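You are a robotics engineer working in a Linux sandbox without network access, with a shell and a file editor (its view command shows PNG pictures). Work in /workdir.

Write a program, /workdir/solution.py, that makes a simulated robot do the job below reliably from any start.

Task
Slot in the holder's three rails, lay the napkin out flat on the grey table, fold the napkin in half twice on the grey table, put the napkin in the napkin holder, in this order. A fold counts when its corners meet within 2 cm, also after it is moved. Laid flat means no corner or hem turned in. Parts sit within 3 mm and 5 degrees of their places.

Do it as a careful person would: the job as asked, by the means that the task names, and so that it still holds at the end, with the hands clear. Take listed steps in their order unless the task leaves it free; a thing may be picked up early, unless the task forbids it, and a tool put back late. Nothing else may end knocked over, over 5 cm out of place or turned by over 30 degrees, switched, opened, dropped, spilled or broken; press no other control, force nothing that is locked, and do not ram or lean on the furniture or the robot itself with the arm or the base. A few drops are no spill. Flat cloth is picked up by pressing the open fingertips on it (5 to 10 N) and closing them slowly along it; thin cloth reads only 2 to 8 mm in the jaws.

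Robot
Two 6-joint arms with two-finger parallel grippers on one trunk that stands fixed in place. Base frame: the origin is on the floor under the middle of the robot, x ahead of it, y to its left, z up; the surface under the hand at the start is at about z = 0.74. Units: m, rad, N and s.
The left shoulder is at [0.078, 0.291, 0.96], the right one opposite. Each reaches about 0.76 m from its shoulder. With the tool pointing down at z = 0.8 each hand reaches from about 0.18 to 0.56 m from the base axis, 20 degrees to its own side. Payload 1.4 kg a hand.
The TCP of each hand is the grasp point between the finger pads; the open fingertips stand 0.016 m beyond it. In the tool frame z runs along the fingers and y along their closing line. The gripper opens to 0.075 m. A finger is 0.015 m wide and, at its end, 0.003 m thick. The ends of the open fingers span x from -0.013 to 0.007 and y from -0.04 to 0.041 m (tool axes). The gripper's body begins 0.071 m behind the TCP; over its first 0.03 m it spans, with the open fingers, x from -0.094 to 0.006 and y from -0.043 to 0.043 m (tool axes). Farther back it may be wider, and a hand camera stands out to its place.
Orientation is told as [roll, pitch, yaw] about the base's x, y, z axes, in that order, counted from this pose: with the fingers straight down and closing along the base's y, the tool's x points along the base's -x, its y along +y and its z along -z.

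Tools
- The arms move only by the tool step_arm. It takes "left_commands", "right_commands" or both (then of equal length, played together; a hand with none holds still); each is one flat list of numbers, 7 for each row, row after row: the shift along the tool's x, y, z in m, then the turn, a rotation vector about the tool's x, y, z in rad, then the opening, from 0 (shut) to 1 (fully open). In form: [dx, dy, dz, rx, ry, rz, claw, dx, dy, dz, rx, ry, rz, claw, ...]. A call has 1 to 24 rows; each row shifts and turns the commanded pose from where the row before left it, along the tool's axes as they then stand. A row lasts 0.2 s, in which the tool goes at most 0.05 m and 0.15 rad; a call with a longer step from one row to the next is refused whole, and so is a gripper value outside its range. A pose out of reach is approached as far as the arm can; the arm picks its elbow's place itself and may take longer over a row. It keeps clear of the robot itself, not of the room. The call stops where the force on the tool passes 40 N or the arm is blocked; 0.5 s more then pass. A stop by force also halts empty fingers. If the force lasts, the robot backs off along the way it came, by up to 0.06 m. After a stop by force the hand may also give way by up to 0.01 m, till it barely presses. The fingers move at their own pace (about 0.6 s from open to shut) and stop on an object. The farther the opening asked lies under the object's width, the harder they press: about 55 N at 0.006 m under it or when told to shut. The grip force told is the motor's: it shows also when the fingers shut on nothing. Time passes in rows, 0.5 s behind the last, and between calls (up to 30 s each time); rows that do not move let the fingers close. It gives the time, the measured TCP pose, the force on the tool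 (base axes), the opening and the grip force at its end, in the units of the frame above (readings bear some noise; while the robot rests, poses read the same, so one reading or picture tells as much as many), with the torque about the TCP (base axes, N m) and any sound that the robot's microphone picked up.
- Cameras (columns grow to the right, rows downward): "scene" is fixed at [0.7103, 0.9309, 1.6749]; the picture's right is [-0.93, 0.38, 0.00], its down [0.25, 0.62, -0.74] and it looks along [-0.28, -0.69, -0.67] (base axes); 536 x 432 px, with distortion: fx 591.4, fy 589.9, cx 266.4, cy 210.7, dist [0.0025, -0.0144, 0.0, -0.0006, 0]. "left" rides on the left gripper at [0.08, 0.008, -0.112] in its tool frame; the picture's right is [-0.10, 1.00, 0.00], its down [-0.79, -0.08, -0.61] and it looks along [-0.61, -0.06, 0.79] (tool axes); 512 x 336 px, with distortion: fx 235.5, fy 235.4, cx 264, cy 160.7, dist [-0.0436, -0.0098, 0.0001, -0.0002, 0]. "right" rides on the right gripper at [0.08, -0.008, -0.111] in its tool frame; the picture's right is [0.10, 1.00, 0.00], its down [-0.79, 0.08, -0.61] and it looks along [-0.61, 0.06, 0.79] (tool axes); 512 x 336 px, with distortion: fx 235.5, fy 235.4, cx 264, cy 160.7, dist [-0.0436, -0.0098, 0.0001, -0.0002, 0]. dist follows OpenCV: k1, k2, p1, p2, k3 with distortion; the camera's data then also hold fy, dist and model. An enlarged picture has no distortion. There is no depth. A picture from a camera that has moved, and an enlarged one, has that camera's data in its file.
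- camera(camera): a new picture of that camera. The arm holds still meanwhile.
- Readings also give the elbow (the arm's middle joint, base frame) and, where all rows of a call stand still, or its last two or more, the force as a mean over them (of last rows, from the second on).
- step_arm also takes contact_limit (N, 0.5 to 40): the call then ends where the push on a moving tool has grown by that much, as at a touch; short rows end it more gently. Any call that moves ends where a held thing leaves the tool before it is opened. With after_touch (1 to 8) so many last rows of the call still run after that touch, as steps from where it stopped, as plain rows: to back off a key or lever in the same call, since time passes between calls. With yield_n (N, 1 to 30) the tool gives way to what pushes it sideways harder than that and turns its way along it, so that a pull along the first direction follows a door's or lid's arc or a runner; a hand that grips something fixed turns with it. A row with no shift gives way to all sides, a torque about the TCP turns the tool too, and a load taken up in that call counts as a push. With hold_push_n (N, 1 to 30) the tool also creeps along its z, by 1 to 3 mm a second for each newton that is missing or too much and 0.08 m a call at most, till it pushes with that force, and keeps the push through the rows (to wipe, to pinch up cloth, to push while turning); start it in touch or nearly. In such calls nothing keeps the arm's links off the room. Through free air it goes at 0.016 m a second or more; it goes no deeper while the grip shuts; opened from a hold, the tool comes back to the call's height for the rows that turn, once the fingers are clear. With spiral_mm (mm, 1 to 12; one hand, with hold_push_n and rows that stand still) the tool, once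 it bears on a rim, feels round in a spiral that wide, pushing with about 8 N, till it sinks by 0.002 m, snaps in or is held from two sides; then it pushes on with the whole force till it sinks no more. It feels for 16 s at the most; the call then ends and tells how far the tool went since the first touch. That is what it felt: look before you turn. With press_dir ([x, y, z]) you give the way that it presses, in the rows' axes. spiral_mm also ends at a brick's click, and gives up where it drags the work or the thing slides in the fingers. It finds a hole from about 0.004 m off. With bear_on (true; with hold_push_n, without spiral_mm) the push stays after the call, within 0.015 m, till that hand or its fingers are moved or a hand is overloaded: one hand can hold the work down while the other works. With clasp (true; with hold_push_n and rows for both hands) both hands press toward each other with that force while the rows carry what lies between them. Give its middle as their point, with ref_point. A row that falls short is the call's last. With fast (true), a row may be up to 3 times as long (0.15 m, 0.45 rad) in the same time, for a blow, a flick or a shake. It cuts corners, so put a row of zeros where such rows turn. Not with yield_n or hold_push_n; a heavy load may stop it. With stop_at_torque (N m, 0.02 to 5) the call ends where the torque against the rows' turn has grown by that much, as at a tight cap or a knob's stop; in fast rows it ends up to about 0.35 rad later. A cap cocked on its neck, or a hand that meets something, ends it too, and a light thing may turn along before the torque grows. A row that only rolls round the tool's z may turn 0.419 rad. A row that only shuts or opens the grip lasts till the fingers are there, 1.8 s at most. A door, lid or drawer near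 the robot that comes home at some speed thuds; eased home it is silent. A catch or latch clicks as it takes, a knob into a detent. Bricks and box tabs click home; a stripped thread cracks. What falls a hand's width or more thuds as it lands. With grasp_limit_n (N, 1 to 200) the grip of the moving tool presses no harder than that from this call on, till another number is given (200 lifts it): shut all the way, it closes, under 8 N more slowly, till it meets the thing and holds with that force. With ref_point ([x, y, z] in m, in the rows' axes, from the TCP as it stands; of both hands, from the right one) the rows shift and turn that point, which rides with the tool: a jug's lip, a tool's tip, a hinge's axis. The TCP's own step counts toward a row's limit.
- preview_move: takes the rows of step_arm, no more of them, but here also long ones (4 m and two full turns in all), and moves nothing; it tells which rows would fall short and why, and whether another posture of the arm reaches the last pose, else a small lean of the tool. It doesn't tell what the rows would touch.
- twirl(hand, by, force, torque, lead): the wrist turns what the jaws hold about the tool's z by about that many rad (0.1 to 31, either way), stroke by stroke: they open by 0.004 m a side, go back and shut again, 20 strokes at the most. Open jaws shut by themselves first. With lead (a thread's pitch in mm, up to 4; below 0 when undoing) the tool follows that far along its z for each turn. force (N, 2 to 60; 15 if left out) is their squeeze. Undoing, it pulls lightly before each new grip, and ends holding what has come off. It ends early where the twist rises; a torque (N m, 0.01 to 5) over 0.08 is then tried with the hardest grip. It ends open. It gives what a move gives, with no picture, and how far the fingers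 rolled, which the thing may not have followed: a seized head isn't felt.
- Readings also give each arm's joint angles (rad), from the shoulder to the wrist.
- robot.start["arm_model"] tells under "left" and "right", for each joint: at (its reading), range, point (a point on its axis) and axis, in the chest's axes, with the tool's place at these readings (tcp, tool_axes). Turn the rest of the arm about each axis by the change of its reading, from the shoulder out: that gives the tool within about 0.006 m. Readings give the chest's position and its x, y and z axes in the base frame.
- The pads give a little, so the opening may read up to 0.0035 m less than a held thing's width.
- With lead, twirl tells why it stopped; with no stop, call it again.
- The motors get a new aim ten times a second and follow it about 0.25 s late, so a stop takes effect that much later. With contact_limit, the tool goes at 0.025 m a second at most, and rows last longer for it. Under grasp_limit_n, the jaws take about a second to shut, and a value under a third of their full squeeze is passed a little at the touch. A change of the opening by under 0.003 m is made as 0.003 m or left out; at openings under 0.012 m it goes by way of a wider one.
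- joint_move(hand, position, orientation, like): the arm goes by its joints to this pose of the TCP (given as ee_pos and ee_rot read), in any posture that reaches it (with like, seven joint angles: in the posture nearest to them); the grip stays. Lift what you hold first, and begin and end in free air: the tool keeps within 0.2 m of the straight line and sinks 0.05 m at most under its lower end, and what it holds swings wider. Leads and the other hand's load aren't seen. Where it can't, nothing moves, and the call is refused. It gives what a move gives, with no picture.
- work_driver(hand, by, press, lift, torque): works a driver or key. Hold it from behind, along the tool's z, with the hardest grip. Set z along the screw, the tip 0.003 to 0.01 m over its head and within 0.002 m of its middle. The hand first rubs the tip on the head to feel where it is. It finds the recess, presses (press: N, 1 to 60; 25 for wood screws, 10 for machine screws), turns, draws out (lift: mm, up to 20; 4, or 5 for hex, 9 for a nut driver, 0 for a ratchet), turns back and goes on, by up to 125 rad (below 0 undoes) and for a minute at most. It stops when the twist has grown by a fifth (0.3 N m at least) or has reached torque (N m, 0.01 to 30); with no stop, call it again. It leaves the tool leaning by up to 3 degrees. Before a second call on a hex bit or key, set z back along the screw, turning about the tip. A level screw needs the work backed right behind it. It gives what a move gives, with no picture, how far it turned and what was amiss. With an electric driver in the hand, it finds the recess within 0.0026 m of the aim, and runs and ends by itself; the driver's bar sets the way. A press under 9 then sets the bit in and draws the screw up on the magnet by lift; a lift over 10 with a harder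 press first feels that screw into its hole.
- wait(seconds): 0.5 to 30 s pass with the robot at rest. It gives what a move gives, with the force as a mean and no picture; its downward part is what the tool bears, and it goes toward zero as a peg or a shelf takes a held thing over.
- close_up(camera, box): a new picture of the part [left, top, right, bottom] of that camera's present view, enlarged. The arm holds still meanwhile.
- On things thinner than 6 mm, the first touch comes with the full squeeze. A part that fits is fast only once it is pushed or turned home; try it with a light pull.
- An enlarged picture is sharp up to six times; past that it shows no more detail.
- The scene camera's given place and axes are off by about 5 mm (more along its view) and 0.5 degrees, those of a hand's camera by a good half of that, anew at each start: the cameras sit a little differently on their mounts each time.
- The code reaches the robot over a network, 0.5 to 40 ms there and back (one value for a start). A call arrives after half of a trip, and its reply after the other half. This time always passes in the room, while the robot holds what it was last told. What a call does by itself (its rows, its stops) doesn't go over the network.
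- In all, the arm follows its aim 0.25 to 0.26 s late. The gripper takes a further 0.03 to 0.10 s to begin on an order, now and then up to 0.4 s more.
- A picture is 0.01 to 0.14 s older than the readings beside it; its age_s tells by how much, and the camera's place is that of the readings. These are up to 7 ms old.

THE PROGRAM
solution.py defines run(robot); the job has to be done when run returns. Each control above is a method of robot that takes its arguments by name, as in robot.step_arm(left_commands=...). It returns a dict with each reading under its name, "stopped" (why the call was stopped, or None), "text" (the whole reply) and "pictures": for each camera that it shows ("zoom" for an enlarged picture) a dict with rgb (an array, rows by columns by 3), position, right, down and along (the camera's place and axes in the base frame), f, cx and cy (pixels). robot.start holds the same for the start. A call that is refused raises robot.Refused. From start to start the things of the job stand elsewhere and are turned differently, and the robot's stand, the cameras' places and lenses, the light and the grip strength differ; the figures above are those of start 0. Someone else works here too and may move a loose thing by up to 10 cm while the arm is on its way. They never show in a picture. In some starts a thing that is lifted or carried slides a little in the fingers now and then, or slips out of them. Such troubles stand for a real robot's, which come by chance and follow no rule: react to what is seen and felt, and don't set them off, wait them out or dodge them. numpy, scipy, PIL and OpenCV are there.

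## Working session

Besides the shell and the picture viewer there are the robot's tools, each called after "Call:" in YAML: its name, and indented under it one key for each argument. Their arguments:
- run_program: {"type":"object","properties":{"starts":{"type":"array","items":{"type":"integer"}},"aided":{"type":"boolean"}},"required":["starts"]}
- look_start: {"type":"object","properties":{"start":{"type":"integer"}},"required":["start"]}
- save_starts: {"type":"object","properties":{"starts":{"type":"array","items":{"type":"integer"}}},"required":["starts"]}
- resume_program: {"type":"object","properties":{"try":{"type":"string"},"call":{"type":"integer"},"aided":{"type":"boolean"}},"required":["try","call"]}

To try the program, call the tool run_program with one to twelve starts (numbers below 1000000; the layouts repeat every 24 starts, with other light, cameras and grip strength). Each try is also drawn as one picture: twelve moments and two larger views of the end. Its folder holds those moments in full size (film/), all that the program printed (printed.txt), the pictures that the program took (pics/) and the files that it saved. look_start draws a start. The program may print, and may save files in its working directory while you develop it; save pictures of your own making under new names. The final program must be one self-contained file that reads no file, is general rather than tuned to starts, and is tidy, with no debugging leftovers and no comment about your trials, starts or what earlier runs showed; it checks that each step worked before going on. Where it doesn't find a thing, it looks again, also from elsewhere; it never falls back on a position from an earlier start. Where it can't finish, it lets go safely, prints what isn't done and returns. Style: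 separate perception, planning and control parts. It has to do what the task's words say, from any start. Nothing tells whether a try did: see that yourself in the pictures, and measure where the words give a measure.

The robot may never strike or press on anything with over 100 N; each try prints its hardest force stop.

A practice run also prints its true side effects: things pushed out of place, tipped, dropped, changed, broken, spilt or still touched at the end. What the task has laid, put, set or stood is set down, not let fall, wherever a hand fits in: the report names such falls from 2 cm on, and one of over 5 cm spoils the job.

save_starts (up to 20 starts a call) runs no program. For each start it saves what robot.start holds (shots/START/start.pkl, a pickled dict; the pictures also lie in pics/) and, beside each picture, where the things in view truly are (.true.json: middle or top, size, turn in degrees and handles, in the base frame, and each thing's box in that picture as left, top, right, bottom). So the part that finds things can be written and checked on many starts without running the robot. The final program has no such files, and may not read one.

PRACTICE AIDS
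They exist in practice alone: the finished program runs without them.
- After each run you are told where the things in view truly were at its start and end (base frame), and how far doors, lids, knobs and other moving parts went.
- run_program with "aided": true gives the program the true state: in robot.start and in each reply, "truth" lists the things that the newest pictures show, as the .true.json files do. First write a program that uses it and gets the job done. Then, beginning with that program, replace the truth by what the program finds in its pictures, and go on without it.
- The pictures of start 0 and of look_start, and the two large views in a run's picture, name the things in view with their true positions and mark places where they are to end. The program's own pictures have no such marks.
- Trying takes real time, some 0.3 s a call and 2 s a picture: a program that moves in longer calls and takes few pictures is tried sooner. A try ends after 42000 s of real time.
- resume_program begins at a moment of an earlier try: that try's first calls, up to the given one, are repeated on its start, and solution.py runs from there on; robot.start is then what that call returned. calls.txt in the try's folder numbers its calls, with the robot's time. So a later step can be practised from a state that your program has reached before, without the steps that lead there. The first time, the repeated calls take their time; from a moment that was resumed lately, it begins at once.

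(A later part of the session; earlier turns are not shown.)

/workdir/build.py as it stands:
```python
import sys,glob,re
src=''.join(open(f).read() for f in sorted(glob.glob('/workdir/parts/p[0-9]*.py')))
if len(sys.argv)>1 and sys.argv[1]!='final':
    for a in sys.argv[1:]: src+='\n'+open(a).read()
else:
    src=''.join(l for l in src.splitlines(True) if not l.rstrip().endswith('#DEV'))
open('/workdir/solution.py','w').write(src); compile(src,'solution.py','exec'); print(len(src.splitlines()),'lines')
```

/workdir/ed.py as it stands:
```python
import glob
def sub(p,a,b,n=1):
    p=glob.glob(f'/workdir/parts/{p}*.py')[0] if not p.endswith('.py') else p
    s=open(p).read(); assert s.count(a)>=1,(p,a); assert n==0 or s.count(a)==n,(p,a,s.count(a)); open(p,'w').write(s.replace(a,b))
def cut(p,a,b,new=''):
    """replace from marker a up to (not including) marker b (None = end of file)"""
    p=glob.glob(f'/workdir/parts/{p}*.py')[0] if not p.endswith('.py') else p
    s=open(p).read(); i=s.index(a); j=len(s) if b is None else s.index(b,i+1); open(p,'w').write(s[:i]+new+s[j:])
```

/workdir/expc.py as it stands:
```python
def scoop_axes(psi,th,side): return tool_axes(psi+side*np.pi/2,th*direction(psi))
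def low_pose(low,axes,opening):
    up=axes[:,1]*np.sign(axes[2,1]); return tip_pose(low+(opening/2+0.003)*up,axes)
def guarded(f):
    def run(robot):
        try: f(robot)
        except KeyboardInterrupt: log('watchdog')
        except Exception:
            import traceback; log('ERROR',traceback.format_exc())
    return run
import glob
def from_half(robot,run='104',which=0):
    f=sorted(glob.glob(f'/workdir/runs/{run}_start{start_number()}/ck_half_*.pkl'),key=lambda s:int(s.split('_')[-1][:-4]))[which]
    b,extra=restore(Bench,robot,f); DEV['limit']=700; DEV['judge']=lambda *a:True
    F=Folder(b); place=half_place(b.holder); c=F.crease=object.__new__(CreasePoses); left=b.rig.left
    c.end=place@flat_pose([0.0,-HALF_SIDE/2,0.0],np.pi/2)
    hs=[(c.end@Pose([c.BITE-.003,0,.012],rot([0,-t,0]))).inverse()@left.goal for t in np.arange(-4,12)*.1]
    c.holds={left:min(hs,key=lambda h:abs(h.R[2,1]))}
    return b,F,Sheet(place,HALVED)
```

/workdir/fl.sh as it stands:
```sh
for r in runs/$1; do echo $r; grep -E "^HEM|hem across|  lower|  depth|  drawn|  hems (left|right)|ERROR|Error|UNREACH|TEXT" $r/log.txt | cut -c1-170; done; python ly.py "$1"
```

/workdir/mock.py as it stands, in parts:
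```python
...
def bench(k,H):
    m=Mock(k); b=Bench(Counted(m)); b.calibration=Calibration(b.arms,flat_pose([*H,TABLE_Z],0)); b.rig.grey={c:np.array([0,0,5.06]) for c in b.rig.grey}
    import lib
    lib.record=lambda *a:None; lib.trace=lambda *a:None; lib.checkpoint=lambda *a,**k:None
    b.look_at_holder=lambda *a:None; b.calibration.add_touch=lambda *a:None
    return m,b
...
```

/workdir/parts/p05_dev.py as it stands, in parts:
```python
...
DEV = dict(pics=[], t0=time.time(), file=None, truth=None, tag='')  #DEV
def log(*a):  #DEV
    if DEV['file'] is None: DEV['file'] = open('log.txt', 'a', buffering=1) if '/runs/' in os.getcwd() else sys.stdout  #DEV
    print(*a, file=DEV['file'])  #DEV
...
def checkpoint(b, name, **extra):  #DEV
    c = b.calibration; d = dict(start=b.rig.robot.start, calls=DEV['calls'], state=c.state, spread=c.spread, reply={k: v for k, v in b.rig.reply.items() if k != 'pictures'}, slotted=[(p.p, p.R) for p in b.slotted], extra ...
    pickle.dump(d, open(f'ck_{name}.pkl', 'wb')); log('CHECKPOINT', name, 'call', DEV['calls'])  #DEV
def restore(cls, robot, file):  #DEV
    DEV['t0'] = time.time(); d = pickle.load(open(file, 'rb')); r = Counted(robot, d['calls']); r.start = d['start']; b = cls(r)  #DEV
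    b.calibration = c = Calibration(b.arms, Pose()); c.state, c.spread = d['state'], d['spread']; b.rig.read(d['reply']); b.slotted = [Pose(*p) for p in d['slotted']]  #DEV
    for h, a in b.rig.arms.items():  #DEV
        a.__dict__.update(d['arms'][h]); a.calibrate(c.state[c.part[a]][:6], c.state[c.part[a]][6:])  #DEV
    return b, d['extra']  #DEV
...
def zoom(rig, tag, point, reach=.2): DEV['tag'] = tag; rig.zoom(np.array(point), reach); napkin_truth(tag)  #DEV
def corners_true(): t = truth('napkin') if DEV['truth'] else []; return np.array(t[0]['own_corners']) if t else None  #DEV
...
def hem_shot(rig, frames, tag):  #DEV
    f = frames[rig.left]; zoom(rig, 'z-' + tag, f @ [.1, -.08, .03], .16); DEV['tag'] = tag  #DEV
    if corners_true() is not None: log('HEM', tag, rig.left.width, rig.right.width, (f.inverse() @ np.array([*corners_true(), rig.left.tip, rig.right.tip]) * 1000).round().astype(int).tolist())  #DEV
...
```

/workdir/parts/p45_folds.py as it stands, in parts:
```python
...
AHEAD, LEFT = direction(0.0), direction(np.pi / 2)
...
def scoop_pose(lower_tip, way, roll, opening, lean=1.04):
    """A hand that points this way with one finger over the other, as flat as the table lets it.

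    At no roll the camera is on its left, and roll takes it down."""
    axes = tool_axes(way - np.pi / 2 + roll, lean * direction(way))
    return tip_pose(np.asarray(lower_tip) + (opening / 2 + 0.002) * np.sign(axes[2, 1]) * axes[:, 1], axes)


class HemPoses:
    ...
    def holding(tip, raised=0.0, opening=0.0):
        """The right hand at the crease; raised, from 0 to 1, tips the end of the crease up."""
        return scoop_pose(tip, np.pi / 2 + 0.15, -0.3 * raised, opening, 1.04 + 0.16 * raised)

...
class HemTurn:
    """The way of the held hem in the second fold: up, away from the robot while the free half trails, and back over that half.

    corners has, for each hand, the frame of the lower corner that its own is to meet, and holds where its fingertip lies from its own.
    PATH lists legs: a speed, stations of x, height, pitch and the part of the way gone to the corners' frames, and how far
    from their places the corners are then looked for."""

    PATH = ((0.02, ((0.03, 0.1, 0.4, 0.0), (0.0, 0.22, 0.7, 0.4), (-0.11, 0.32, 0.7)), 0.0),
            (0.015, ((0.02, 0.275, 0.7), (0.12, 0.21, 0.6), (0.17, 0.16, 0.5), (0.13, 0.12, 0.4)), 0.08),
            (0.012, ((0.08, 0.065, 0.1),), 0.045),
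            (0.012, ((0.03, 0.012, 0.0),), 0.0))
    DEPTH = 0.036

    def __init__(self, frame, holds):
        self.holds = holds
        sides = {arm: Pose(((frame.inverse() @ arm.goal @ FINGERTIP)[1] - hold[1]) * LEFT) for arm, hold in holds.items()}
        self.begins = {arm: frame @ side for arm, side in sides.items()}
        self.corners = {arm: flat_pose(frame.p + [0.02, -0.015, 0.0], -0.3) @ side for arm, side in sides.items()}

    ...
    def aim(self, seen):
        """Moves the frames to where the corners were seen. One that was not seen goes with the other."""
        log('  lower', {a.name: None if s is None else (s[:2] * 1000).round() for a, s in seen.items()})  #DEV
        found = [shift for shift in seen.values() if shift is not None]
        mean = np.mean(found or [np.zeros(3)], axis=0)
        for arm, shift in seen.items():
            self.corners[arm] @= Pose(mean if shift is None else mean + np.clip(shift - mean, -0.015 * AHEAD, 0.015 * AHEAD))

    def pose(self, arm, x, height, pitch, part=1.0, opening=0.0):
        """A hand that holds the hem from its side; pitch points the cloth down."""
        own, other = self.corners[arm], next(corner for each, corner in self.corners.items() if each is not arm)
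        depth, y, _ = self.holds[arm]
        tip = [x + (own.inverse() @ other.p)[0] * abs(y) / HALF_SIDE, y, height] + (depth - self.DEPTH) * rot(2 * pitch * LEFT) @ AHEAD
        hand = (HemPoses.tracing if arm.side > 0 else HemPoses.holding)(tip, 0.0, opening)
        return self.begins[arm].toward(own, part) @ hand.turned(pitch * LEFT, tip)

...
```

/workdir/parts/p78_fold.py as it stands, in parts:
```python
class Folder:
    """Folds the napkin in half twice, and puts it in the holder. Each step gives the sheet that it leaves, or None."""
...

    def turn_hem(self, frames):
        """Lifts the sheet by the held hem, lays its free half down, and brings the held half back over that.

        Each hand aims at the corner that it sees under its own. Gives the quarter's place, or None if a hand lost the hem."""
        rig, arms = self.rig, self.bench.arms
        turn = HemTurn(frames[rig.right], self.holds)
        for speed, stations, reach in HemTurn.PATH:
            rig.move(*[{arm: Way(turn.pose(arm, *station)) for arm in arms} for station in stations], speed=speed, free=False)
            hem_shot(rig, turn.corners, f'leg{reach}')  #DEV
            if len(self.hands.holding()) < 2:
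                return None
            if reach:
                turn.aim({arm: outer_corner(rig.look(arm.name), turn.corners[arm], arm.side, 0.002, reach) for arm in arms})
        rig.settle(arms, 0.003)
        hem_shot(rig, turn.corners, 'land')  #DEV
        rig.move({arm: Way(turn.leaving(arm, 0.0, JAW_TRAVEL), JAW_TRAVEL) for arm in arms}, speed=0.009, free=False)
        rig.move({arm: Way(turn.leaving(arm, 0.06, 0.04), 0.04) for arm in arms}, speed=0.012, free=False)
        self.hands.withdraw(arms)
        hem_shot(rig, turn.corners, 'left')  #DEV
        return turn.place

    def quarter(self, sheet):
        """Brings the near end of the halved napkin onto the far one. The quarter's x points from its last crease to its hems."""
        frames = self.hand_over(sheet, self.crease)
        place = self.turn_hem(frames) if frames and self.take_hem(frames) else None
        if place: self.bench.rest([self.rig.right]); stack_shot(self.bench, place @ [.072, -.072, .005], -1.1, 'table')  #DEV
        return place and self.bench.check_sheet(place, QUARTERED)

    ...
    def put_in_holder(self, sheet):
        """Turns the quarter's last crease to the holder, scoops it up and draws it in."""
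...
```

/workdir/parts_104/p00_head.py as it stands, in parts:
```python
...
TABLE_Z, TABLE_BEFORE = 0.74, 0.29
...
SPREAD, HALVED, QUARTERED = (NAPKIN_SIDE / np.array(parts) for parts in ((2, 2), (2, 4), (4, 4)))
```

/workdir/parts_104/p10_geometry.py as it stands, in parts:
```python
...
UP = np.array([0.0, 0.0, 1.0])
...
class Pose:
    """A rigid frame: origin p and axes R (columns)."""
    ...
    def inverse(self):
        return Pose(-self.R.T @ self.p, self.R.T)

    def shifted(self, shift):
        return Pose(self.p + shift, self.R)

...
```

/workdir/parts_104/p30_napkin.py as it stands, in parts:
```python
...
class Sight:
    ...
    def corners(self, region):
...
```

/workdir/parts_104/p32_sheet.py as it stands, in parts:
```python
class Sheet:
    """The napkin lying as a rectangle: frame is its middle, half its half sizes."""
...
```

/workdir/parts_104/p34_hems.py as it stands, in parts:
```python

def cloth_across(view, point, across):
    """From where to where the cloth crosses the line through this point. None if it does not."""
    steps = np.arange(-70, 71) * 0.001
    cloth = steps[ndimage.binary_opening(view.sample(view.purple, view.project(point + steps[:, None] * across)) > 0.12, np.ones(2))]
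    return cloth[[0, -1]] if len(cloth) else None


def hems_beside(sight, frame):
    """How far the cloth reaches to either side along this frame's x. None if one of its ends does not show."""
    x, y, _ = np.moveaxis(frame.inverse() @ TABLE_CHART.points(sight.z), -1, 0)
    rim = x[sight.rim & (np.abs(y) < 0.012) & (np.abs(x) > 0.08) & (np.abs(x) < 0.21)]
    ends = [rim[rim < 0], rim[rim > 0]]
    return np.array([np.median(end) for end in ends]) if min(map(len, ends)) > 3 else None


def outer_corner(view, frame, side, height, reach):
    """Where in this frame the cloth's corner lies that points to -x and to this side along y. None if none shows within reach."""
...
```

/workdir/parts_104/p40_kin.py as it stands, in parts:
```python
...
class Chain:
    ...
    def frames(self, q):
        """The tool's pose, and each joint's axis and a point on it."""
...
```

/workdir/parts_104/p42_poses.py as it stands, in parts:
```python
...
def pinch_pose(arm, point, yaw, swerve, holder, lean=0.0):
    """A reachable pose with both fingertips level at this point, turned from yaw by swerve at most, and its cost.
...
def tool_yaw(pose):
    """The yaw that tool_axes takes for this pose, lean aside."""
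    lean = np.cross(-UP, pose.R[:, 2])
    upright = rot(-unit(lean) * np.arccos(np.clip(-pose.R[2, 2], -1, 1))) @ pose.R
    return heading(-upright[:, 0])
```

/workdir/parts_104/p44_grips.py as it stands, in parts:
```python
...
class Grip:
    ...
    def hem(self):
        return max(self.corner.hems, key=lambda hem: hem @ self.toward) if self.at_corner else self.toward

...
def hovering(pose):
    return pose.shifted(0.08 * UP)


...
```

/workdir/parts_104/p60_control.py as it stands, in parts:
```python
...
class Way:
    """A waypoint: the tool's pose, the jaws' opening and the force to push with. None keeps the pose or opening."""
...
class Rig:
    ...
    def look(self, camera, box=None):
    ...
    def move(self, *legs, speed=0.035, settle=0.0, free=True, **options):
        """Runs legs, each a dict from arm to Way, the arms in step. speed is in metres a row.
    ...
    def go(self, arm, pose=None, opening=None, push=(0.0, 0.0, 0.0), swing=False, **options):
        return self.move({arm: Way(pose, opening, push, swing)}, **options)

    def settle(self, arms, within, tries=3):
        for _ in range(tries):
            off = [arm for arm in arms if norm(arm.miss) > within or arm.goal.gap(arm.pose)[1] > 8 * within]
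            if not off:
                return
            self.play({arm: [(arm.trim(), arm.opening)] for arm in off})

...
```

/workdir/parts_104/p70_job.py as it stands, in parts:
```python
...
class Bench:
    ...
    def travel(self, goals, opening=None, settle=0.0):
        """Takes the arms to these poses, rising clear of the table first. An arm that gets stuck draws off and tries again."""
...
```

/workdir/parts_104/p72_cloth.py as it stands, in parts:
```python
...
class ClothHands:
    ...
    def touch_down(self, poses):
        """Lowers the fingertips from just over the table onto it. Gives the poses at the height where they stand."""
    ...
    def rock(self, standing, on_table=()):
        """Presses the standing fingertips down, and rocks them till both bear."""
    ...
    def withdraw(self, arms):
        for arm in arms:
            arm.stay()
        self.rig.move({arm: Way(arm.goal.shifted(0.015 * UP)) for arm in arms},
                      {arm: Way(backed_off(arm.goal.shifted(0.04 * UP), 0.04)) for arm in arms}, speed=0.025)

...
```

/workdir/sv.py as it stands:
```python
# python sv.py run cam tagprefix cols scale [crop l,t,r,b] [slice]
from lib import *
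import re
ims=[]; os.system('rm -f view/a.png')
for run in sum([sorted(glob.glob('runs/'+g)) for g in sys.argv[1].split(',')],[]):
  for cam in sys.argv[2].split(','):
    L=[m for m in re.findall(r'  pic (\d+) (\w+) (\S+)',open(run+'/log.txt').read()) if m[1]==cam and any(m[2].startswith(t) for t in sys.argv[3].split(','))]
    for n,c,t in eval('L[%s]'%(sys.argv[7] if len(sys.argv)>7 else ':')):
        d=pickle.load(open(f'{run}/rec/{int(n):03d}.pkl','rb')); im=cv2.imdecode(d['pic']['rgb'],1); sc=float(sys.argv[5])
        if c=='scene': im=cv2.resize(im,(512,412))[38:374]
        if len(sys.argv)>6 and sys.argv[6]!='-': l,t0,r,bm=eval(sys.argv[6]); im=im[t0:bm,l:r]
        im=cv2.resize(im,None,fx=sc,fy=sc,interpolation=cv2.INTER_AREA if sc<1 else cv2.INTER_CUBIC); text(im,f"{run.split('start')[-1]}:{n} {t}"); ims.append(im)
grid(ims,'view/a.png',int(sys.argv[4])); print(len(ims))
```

```bash
cd /workdir && grep HEM runs/108*/log.txt | cut -c1-170; python - <<'E'
from ed import *
sub('p45','''    PATH lists legs: a speed, stations of x, height, pitch and the part of the way gone to the corners' frames, and how far
    from their places the corners are then looked for."""

    PATH = ((0.02, ((0.03, 0.1, 0.4, 0.0), (0.0, 0.22, 0.7, 0.4), (-0.11, 0.32, 0.7)), 0.0),
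            (0.015, ((0.02''','''    A station is x, height, pitch and the part of the way gone to those frames. DOWN lists legs: a speed, stations, and how far
    from their places the corners are then looked for. slope is how much higher the left hand holds the hanging sheet."""

    RISE = ((0.03, 0.1, 0.4, 0.0), (0.0, 0.22, 0.7, 0.4), (-0.11, 0.32, 0.7))
    DOWN = ((0.015, ((0.02''')
sub('p45','''        self.holds = holds
        sides''','''        self.holds, self.slope = holds, 0.015
        sides''')
sub('p45','''        depth, y, _ = self.holds[arm]
''','''        depth, y, _ = self.holds[arm]
        height += arm.side * np.interp(height, (0.1, 0.2), (0.0, self.slope / 2))
''')
cut('p78','''    def turn_hem(self''','''        rig.settle(arms, 0.003)
        hem_shot(rig, turn.corners, 'land')''','''    def follow(self, turn, stations, speed):
        """Takes the held hem through these stations. Tells whether both hands keep it."""
        self.rig.move(*[{arm: Way(turn.pose(arm, *station)) for arm in self.bench.arms} for station in stations], speed=speed, free=False)
        hem_shot(self.rig, turn.corners, f'at{stations[-1][1]}')  #DEV
        return len(self.hands.holding()) == 2

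    def hang(self, turn):
        """Lifts the sheet by the held hem, and levels that till the sheet hangs straight. Tells whether both hands keep it."""
        right, stations = self.rig.right, HemTurn.RISE
        for _ in range(4):
            if not self.follow(turn, stations, 0.02):
                return False
            self.rig.settle(self.bench.arms, 0.003)
            low = outer_corner(self.rig.look("right"), turn.corners[right] @ Pose(-0.09 * AHEAD), -1, 0.03, 0.1)
            log('  hang', low, turn.slope)  #DEV
            if low is None or abs(low[1]) < 0.012:
                break
            turn.slope, stations = turn.slope - 0.55 * low[1], stations[-1:]
        return True

    def turn_hem(self, frames):
        """Hangs the sheet up, lays its free half down, and brings the held half back over that.

        Each hand aims at the corner that it sees under its own. Gives the quarter's place, or None if a hand lost the hem."""
        rig, arms = self.rig, self.bench.arms
        turn = HemTurn(frames[rig.right], self.holds)
        if not self.hang(turn):
            return None
        for speed, stations, reach in HemTurn.DOWN:
            if not self.follow(turn, stations, speed):
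                return None
            if reach:
                turn.aim({arm: outer_corner(rig.look(arm.name), turn.corners[arm], arm.side, 0.002, reach) for arm in arms})
''')
cut('p34','def cloth_across','def hems_beside','')
E
cat > exp.py <<'E'
@guarded
def run(robot):
    b,F,s=from_half(robot)
    s=F.quarter(s)
    if s: checkpoint(b,'quarter',frame=(s.frame.p,s.frame.R))
E
python build.py expc.py exp.py
```

```text
HEM before 0.0018 0.0408 [[-17, -15, 7], [314, 8, 2], [320, 1, 1], [-14, -13, 1], [12, -144, 33], [90, -190, 68]]
HEM ready 0.0728 0.0018 [[-2, -12, 5], [329, 6, 1], [334, -1, 1], [1, -10, 1], [6, -121, 45], [39, -136, 46]]
HEM at 0.0728 0.0018 [[13, 1, 31], [329, 6, 1], [334, -1, 1], [10, -2, 14], [47, -50, 45], [45, -132, 34]]
HEM aside 0.002 0.0018 [[13, 0, 35], [329, 6, 1], [335, -1, 1], [11, -4, 16], [30, -40, 15], [45, -132, 34]]
HEM 0 [[-119, 3, 357], [-79, -35, 27], [-81, -42, 24], [-131, -2, 347], [-110, -41, 329], [-108, -131, 316]]
HEM 1 [[-117, 1, 358], [-85, -9, 25], [-89, -16, 21], [-130, -2, 347], [-110, -41, 329], [-106, -132, 300]]
HEM 2 [[-120, 1, 357], [-77, -50, 30], [-81, -59, 27], [-131, -4, 348], [-110, -42, 330], [-108, -132, 326]]
HEM 3 [[-119, 0, 358], [-79, -25, 26], [-83, -32, 23], [-131, -3, 348], [-110, -42, 330], [-107, -133, 311]]
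HEM 4 [[-117, 0, 359], [-90, -5, 25], [-95, -15, 22], [-130, -2, 348], [-110, -42, 330], [-110, -131, 312]]
2890 lines
```

Call:
resume_program:
  try: "104_start127"
  call: 259
  aided: true

```text
start 127: the program ran to its end; ended at 435 s after 60 calls; force stops 0; side effects: none; picture: runs/109_start127/film.png
truly, at the start (base frame, m): rhinestone rail middle [0.203, 0.166, 0.752], turned -91.0 degrees; rhinestone rail middle [0.236, 0.188, 0.752], turned -92.0 degrees; rhinestone rail middle [0.274, 0.16, 0.752], turned -93.0 degrees; napkin middle [0.356, -0.144, 0.757], its own corners [[0.411, -0.12, 0.741], [0.461, -0.184, 0.754], [0.333, -0.252, 0.746], [0.279, -0.039, 0.741]], 34% lying open; grey table top [0.495, -0.07, 0.74], turned -90.0 degrees; napkin holder top [0.44, 0.205, 0.748], turned -90.0 degrees; napkin holder middle [0.44, 0.205, 0.766], turned -90.0 degrees; little drawer middle [0.399, 0.415, 0.755], turned -90.0 degrees; little drawer middle [0.244, 0.455, 0.755], turned -90.0 degrees; chest top middle [0.405, 0.558, 0.755], turned -90.0 degrees; little drawer middle [0.244, 0.58, 0.755], turned -90.0 degrees
truly, at the end (base frame, m): rhinestone rail middle [0.439, 0.091, 0.76], turned 0.0 degrees; rhinestone rail middle [0.438, 0.321, 0.76], turned 0.0 degrees; rhinestone rail middle [0.554, 0.205, 0.76], turned -90.0 degrees; napkin middle [0.478, -0.127, 0.743], its own corners [[0.425, -0.029, 0.743], [0.437, -0.03, 0.741], [0.42, -0.034, 0.741], [0.43, -0.029, 0.744]], 26% lying open; grey table top [0.495, -0.07, 0.74], turned -90.0 degrees; napkin holder top [0.439, 0.206, 0.748], turned -90.0 degrees; little drawer middle [0.244, 0.455, 0.755], turned -90.0 degrees; little drawer middle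 [0.399, 0.415, 0.755], turned -90.0 degrees; red tape gun middle [0.349, -0.576, 0.769], turned 10.0 degrees; little drawer middle [0.244, 0.58, 0.755], turned -90.0 degrees; chest top middle [0.405, 0.558, 0.755], turned -90.0 degrees; napkin holder middle [0.439, 0.206, 0.766], turned -90.0 degrees; chest leaflet middle [0.644, 0.58, 0.873], turned -90.0 degrees; brown carton left bottom flap middle [0.258, -0.765, 0.748], turned to 0.0 degrees (shut 90.0, open 0.0); brown carton left wall middle [0.345, -0.765, 0.748], turned to 2.0 degrees (shut 90.0, open 0.0); brown carton left top flap middle [0.432, -0.765, 0.748], turned to 0.0 degrees (shut 90.0, open 0.0)
truly, parts that move: brown carton left wall turns from 90 (shut) to 0 (open) degrees: 2 at the start, 2 to 2 on the way, 2 at the end; brown carton left top flap turns from 90 (shut) to 0 (open) degrees: 0 at the start, 0 to 0 on the way, 0 at the end; brown carton left bottom flap turns from 90 (shut) to 0 (open) degrees: 0 at the start, 0 to 0 on the way, 0 at the end
```

```bash
cd /workdir && sed -i 's/|  lower|/|  lower|  hang|CHECKP|/' fl.sh && sh fl.sh '109*'; grep -E "GAPS|SHEET" runs/109*/log.txt; python sv.py '109*' scene z-at0,z-land,z-left,z-check 4 0.75
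```

```text
runs/109_start127
HEM before 0.0018 0.0408 [[-18, -15, 7], [314, 8, 2], [319, 0, 1], [-15, -14, 1], [12, -144, 34], [89, -190, 68]]
  depth right -0.02166981252108695
HEM ready 0.0728 0.0018 [[-1, -13, 5], [330, 5, 1], [335, -1, 1], [1, -11, 1], [5, -120, 46], [42, -135, 46]]
HEM at 0.0728 0.0018 [[14, 2, 27], [330, 5, 1], [335, -1, 1], [11, 1, 13], [47, -51, 46], [45, -133, 33]]
HEM aside 0.002 0.0018 [[15, 1, 34], [330, 5, 1], [335, -1, 1], [13, -3, 17], [29, -40, 14], [44, -133, 32]]
HEM at0.32 0.002 0.0018 [[-115, -1, 364], [-84, -16, 31], [-84, -24, 28], [-128, -5, 354], [-109, -45, 338], [-108, -133, 307]]
  hang [ 0.0329 -0.0198  0.    ] 0.015
HEM at0.32 0.002 0.0018 [[-113, -2, 364], [-81, 6, 31], [-85, -3, 28], [-128, -5, 353], [-108, -44, 337], [-109, -131, 299]]
  hang [0.0235 0.0053 0.    ] 0.02589439732798394
HEM at0.12 0.002 0.0018 [[112, -1, 145], [52, -12, 1], [37, -21, 1], [103, -7, 133], [123, -41, 120], [135, -133, 110]]
  lower {'left': array([ 41., -15.]), 'right': array([ 34., -26.])}
HEM at0.065 0.002 0.0018 [[56, -1, 85], [12, 9, 1], [-3, 0, 1], [54, -2, 72], [70, -40, 63], [79, -134, 63]]
  lower {'left': array([-5.,  4.]), 'right': None}
HEM at0.012 0.002 0.0018 [[7, -1, 31], [14, 4, 1], [0, -4, 1], [5, -20, 8], [22, -41, 11], [29, -134, 13]]
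HEM land 0.002 0.0018 [[9, -6, 34], [15, 5, 1], [0, -4, 1], [6, -24, 12], [25, -45, 15], [32, -132, 14]]
HEM left 0.0388 0.0414 [[4, 2, 3], [15, 5, 1], [0, -4, 1], [8, 3, 4], [-3, 31, 91], [28, -218, 89]]
CHECKPOINT quarter call 319
109_start127 
GAPS4 xy gaps [ 5.  7.  7. 11. 12. 17.]
SHEET [ 490. -130.] 2.87 [165. 165.] rim [9. 5. 5. 4. 3.] unseen 0 place [ 472. -131.] 2.84
8
```

View /workdir/view/a.png

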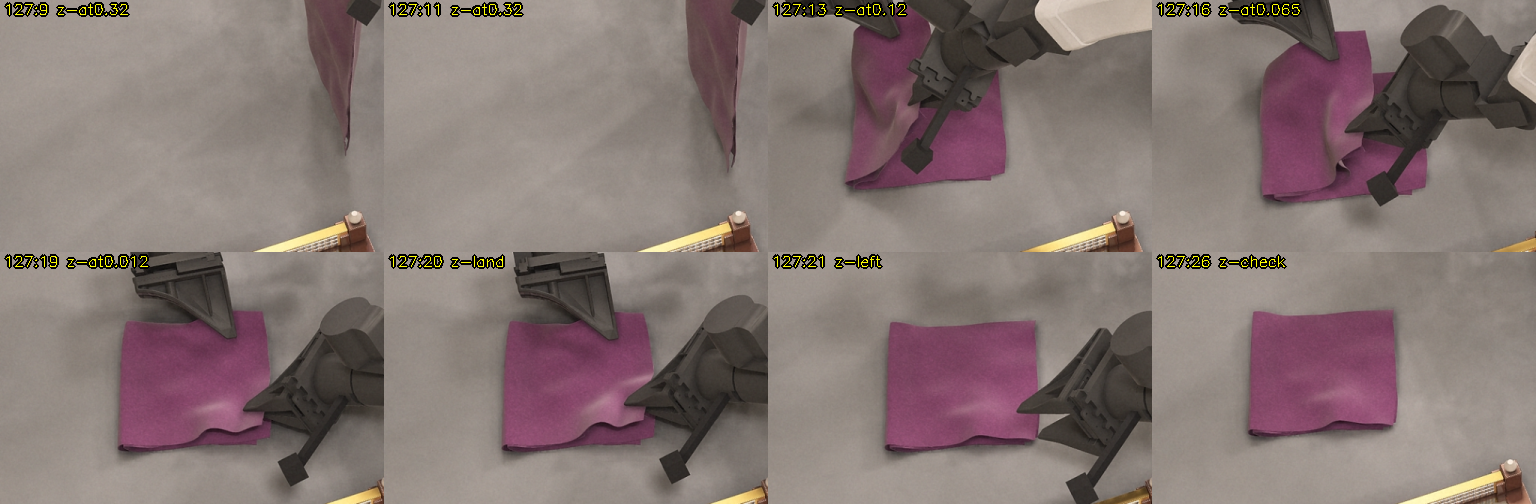

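```bash
cd /workdir && cat >> expc.py <<'E'
def from_quarter(robot,f):
    b,extra=restore(Bench,robot,'/workdir/runs/'+f); DEV['limit']=700; DEV['judge']=lambda *a:True
    return b,Folder(b),Sheet(Pose(*extra['frame']),QUARTERED)
def crease_shot(rig,crease,tag):
    DEV['tag']='w-'+tag; v=rig.look('left'); DEV['tag']='c-'+tag; rig.zoom(rig.left.tip*[1,1,0]+[0,0,TABLE_Z+.01],.05,'left',v); zoom(rig,'z-'+tag,crease@[.03,-.02,.01],.09)
    log('HEM',tag,rig.left.width,(crease.inverse() @ np.array([*corners_true(), rig.left.tip, rig.right.tip]) * 1000).round().astype(int).tolist())
E
cat > exp.py <<'E'
def scoop(self, crease):
    rig, (left, right), inward, opening = self.rig, self.bench.arms, crease.R[:, 0], 0.04
    stroke, press = 0.04 * inward, -6.0 * UP
    checkpoint(self.bench,'scoop',crease=(crease.p,crease.R))
    def pan(x, y, z, opening=opening):
        return crease @ scoop_pose([x, y, z], 0.0, np.pi, opening)
    end = pinch_pose(right, crease @ [0.04, 0.02, 0.0], crease.yaw + np.pi, 1.1, self.bench.holder, 0.4)[0]
    begin = end.shifted(stroke); log('  depth yaw',tool_yaw(end)-crease.yaw)
    self.bench.travel({left: pan(-0.025, .04, 0.07), right: hovering(begin)}, opening)
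    rig.move({left: Way(pan(-0.011, .04, 0.012)), right: Way(begin.shifted(0.015 * UP), 0.06)}, speed=0.025, settle=0.003)
    self.hands.rock(self.hands.touch_down({right: begin}))
    rig.go(left, pan(-0.011, .04, -0.004), push=-4.0 * UP, speed=0.006, free=False)
    crease_shot(rig,crease,'down')
    for k in range(2):
        rig.go(right, right.goal.shifted(-0.025 * inward), push=press, speed=0.008, free=False)
        crease_shot(rig,crease,'push%d'%k)
    rig.move({left: Way(pan(-0.011, .04, 0.01)), right: Way(right.pose, push=press)},speed=.009,free=False)
    crease_shot(rig,crease,'lift')
    rig.go(left,pan(-0.011, -.025, 0.01),speed=.009,free=False)
    crease_shot(rig,crease,'traced')
    rig.move({left: Way(pan(-0.011, 0., 0.01))},{left: Way(pan(-0.011,0., 0.012, 0.0), 0.0)}, {left: Way()}, speed=0.009, free=False)
    crease_shot(rig,crease,'shut')
    log('  scooped', left.width)
    self.hands.withdraw([right] if self.hands.holding() else [left, right])
    return bool(self.hands.holding())
Folder.scoop=scoop
@guarded
def run(robot):
    b,F,s=from_quarter(robot,'109_start127/ck_quarter.pkl')
    s=F.put_in_holder(s)
E
python build.py expc.py exp.py
```

```text
2921 lines
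```

Call:
resume_program:
  try: "109_start127"
  call: 319
  aided: true

```text
start 127: the program ran to its end; ended at 539 s after 81 calls; force stops 0; side effects: none; picture: runs/110_start127/film.png
truly, at the start (base frame, m): rhinestone rail middle [0.203, 0.166, 0.752], turned -91.0 degrees; rhinestone rail middle [0.236, 0.188, 0.752], turned -92.0 degrees; rhinestone rail middle [0.274, 0.16, 0.752], turned -93.0 degrees; napkin middle [0.356, -0.144, 0.757], its own corners [[0.411, -0.12, 0.741], [0.461, -0.184, 0.754], [0.333, -0.252, 0.746], [0.279, -0.039, 0.741]], 34% lying open; grey table top [0.495, -0.07, 0.74], turned -90.0 degrees; napkin holder top [0.44, 0.205, 0.748], turned -90.0 degrees; napkin holder middle [0.44, 0.205, 0.766], turned -90.0 degrees; little drawer middle [0.399, 0.415, 0.755], turned -90.0 degrees; little drawer middle [0.244, 0.455, 0.755], turned -90.0 degrees; chest top middle [0.405, 0.558, 0.755], turned -90.0 degrees; little drawer middle [0.244, 0.58, 0.755], turned -90.0 degrees
truly, at the end (base frame, m): rhinestone rail middle [0.439, 0.091, 0.76], turned 0.0 degrees; rhinestone rail middle [0.438, 0.321, 0.76], turned 0.0 degrees; rhinestone rail middle [0.554, 0.205, 0.76], turned -90.0 degrees; napkin middle [0.43, 0.203, 0.751], its own corners [[0.346, 0.132, 0.753], [0.346, 0.133, 0.749], [0.351, 0.126, 0.749], [0.346, 0.128, 0.752]], 26% lying open; grey table top [0.495, -0.07, 0.74], turned -90.0 degrees; napkin holder top [0.439, 0.206, 0.748], turned -90.0 degrees; napkin holder middle [0.439, 0.206, 0.766], turned -90.0 degrees; little drawer middle [0.399, 0.415, 0.755], turned -90.0 degrees; little drawer middle [0.244, 0.455, 0.755], turned -90.0 degrees; red tape gun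 middle [0.349, -0.576, 0.769], turned 10.0 degrees
truly, parts that move: brown carton left wall turns from 90 (shut) to 0 (open) degrees: 2 at the start, 2 to 2 on the way, 2 at the end; brown carton left top flap turns from 90 (shut) to 0 (open) degrees: 0 at the start, 0 to 0 on the way, 0 at the end; brown carton left bottom flap turns from 90 (shut) to 0 (open) degrees: 0 at the start, 0 to 0 on the way, 0 at the end
```

```bash
cd /workdir; sh fl.sh '110*'; grep -E "GAPS|SHEET|NAPKIN z-(tow|laid|inside)" runs/110*/log.txt | cut -c1-150; python sv.py '110*' scene,left z-down,z-push,z-lift,z-traced,z-shut,c- 6 0.62
```

```text
runs/110_start127
CHECKPOINT scoop call 355
  depth yaw 3.141592653589793
HEM down 0.0396 [[160, -81, 5], [147, -85, 1], [162, -76, 1], [157, -83, 4], [-2, 40, 14], [79, 18, -1]]
HEM push0 0.0396 [[145, -81, 5], [132, -84, 1], [147, -76, 1], [141, -83, 5], [-2, 40, 14], [63, 19, -1]]
HEM push1 0.0396 [[122, -80, 5], [109, -83, 1], [124, -74, 1], [119, -82, 5], [-2, 40, 14], [39, 20, -1]]
HEM lift 0.0398 [[120, -81, 5], [108, -84, 1], [123, -75, 1], [118, -83, 4], [-2, 38, 20], [41, 20, -1]]
HEM traced 0.0398 [[121, -80, 5], [108, -84, 1], [123, -75, 1], [118, -82, 5], [-1, -25, 26], [41, 20, -1]]
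HEM shut 0.0028 [[117, -82, 4], [105, -86, 1], [121, -77, 1], [116, -84, 4], [-10, 2, 15], [41, 20, 0]]
110_start127 scooped 0.0028
GAPS4 xy gaps [ 3.  6.  9. 10. 13. 17.]
SHEET [ 450. -154.] -2.56 [160. 165.] rim [7. 4. 3. 2. 2.] unseen 0 place [ 417. -145.] -2.21
GAPS4 xy gaps [ 4.  5.  9.  9. 13. 17.]
SHEET [ 432. -171.] -1.55 [159. 164.] rim [6. 4. 4. 3. 3.] unseen 0 place [ 417. -145.] -1.52
GAPS4 xy gaps [ 3.  6.  9.  9. 12. 17.]
SHEET [ 423. -154.] -1.53 [159. 164.] rim [6. 5. 3. 3. 3.] unseen 0 place [ 417. -145.] -1.52
NAPKIN z-tow open 0.2 top 0.839 [[336, -86, 743], [335, -75, 741], [341, -91, 741], [335, -87, 742]] sides [ 2. 11. 17.  7.]
NAPKIN z-laid open 0.24 top 0.793 [[346, 132, 753], [346, 133, 749], [351, 126, 749], [346, 128, 752]] sides [4. 4. 9. 6.]
GAPS4 xy gaps [1. 4. 5. 5. 8. 9.]
SHEET [427. 207.] -0.08 [164. 166.] rim [6. 6. 4. 3. 3.] unseen 2 place [437. 205.] -0.02
NAPKIN z-inside open 0.26 top 0.772 [[346, 132, 753], [346, 133, 749], [351, 126, 749], [346, 128, 752]] sides [4. 4. 9. 6.]
12
```

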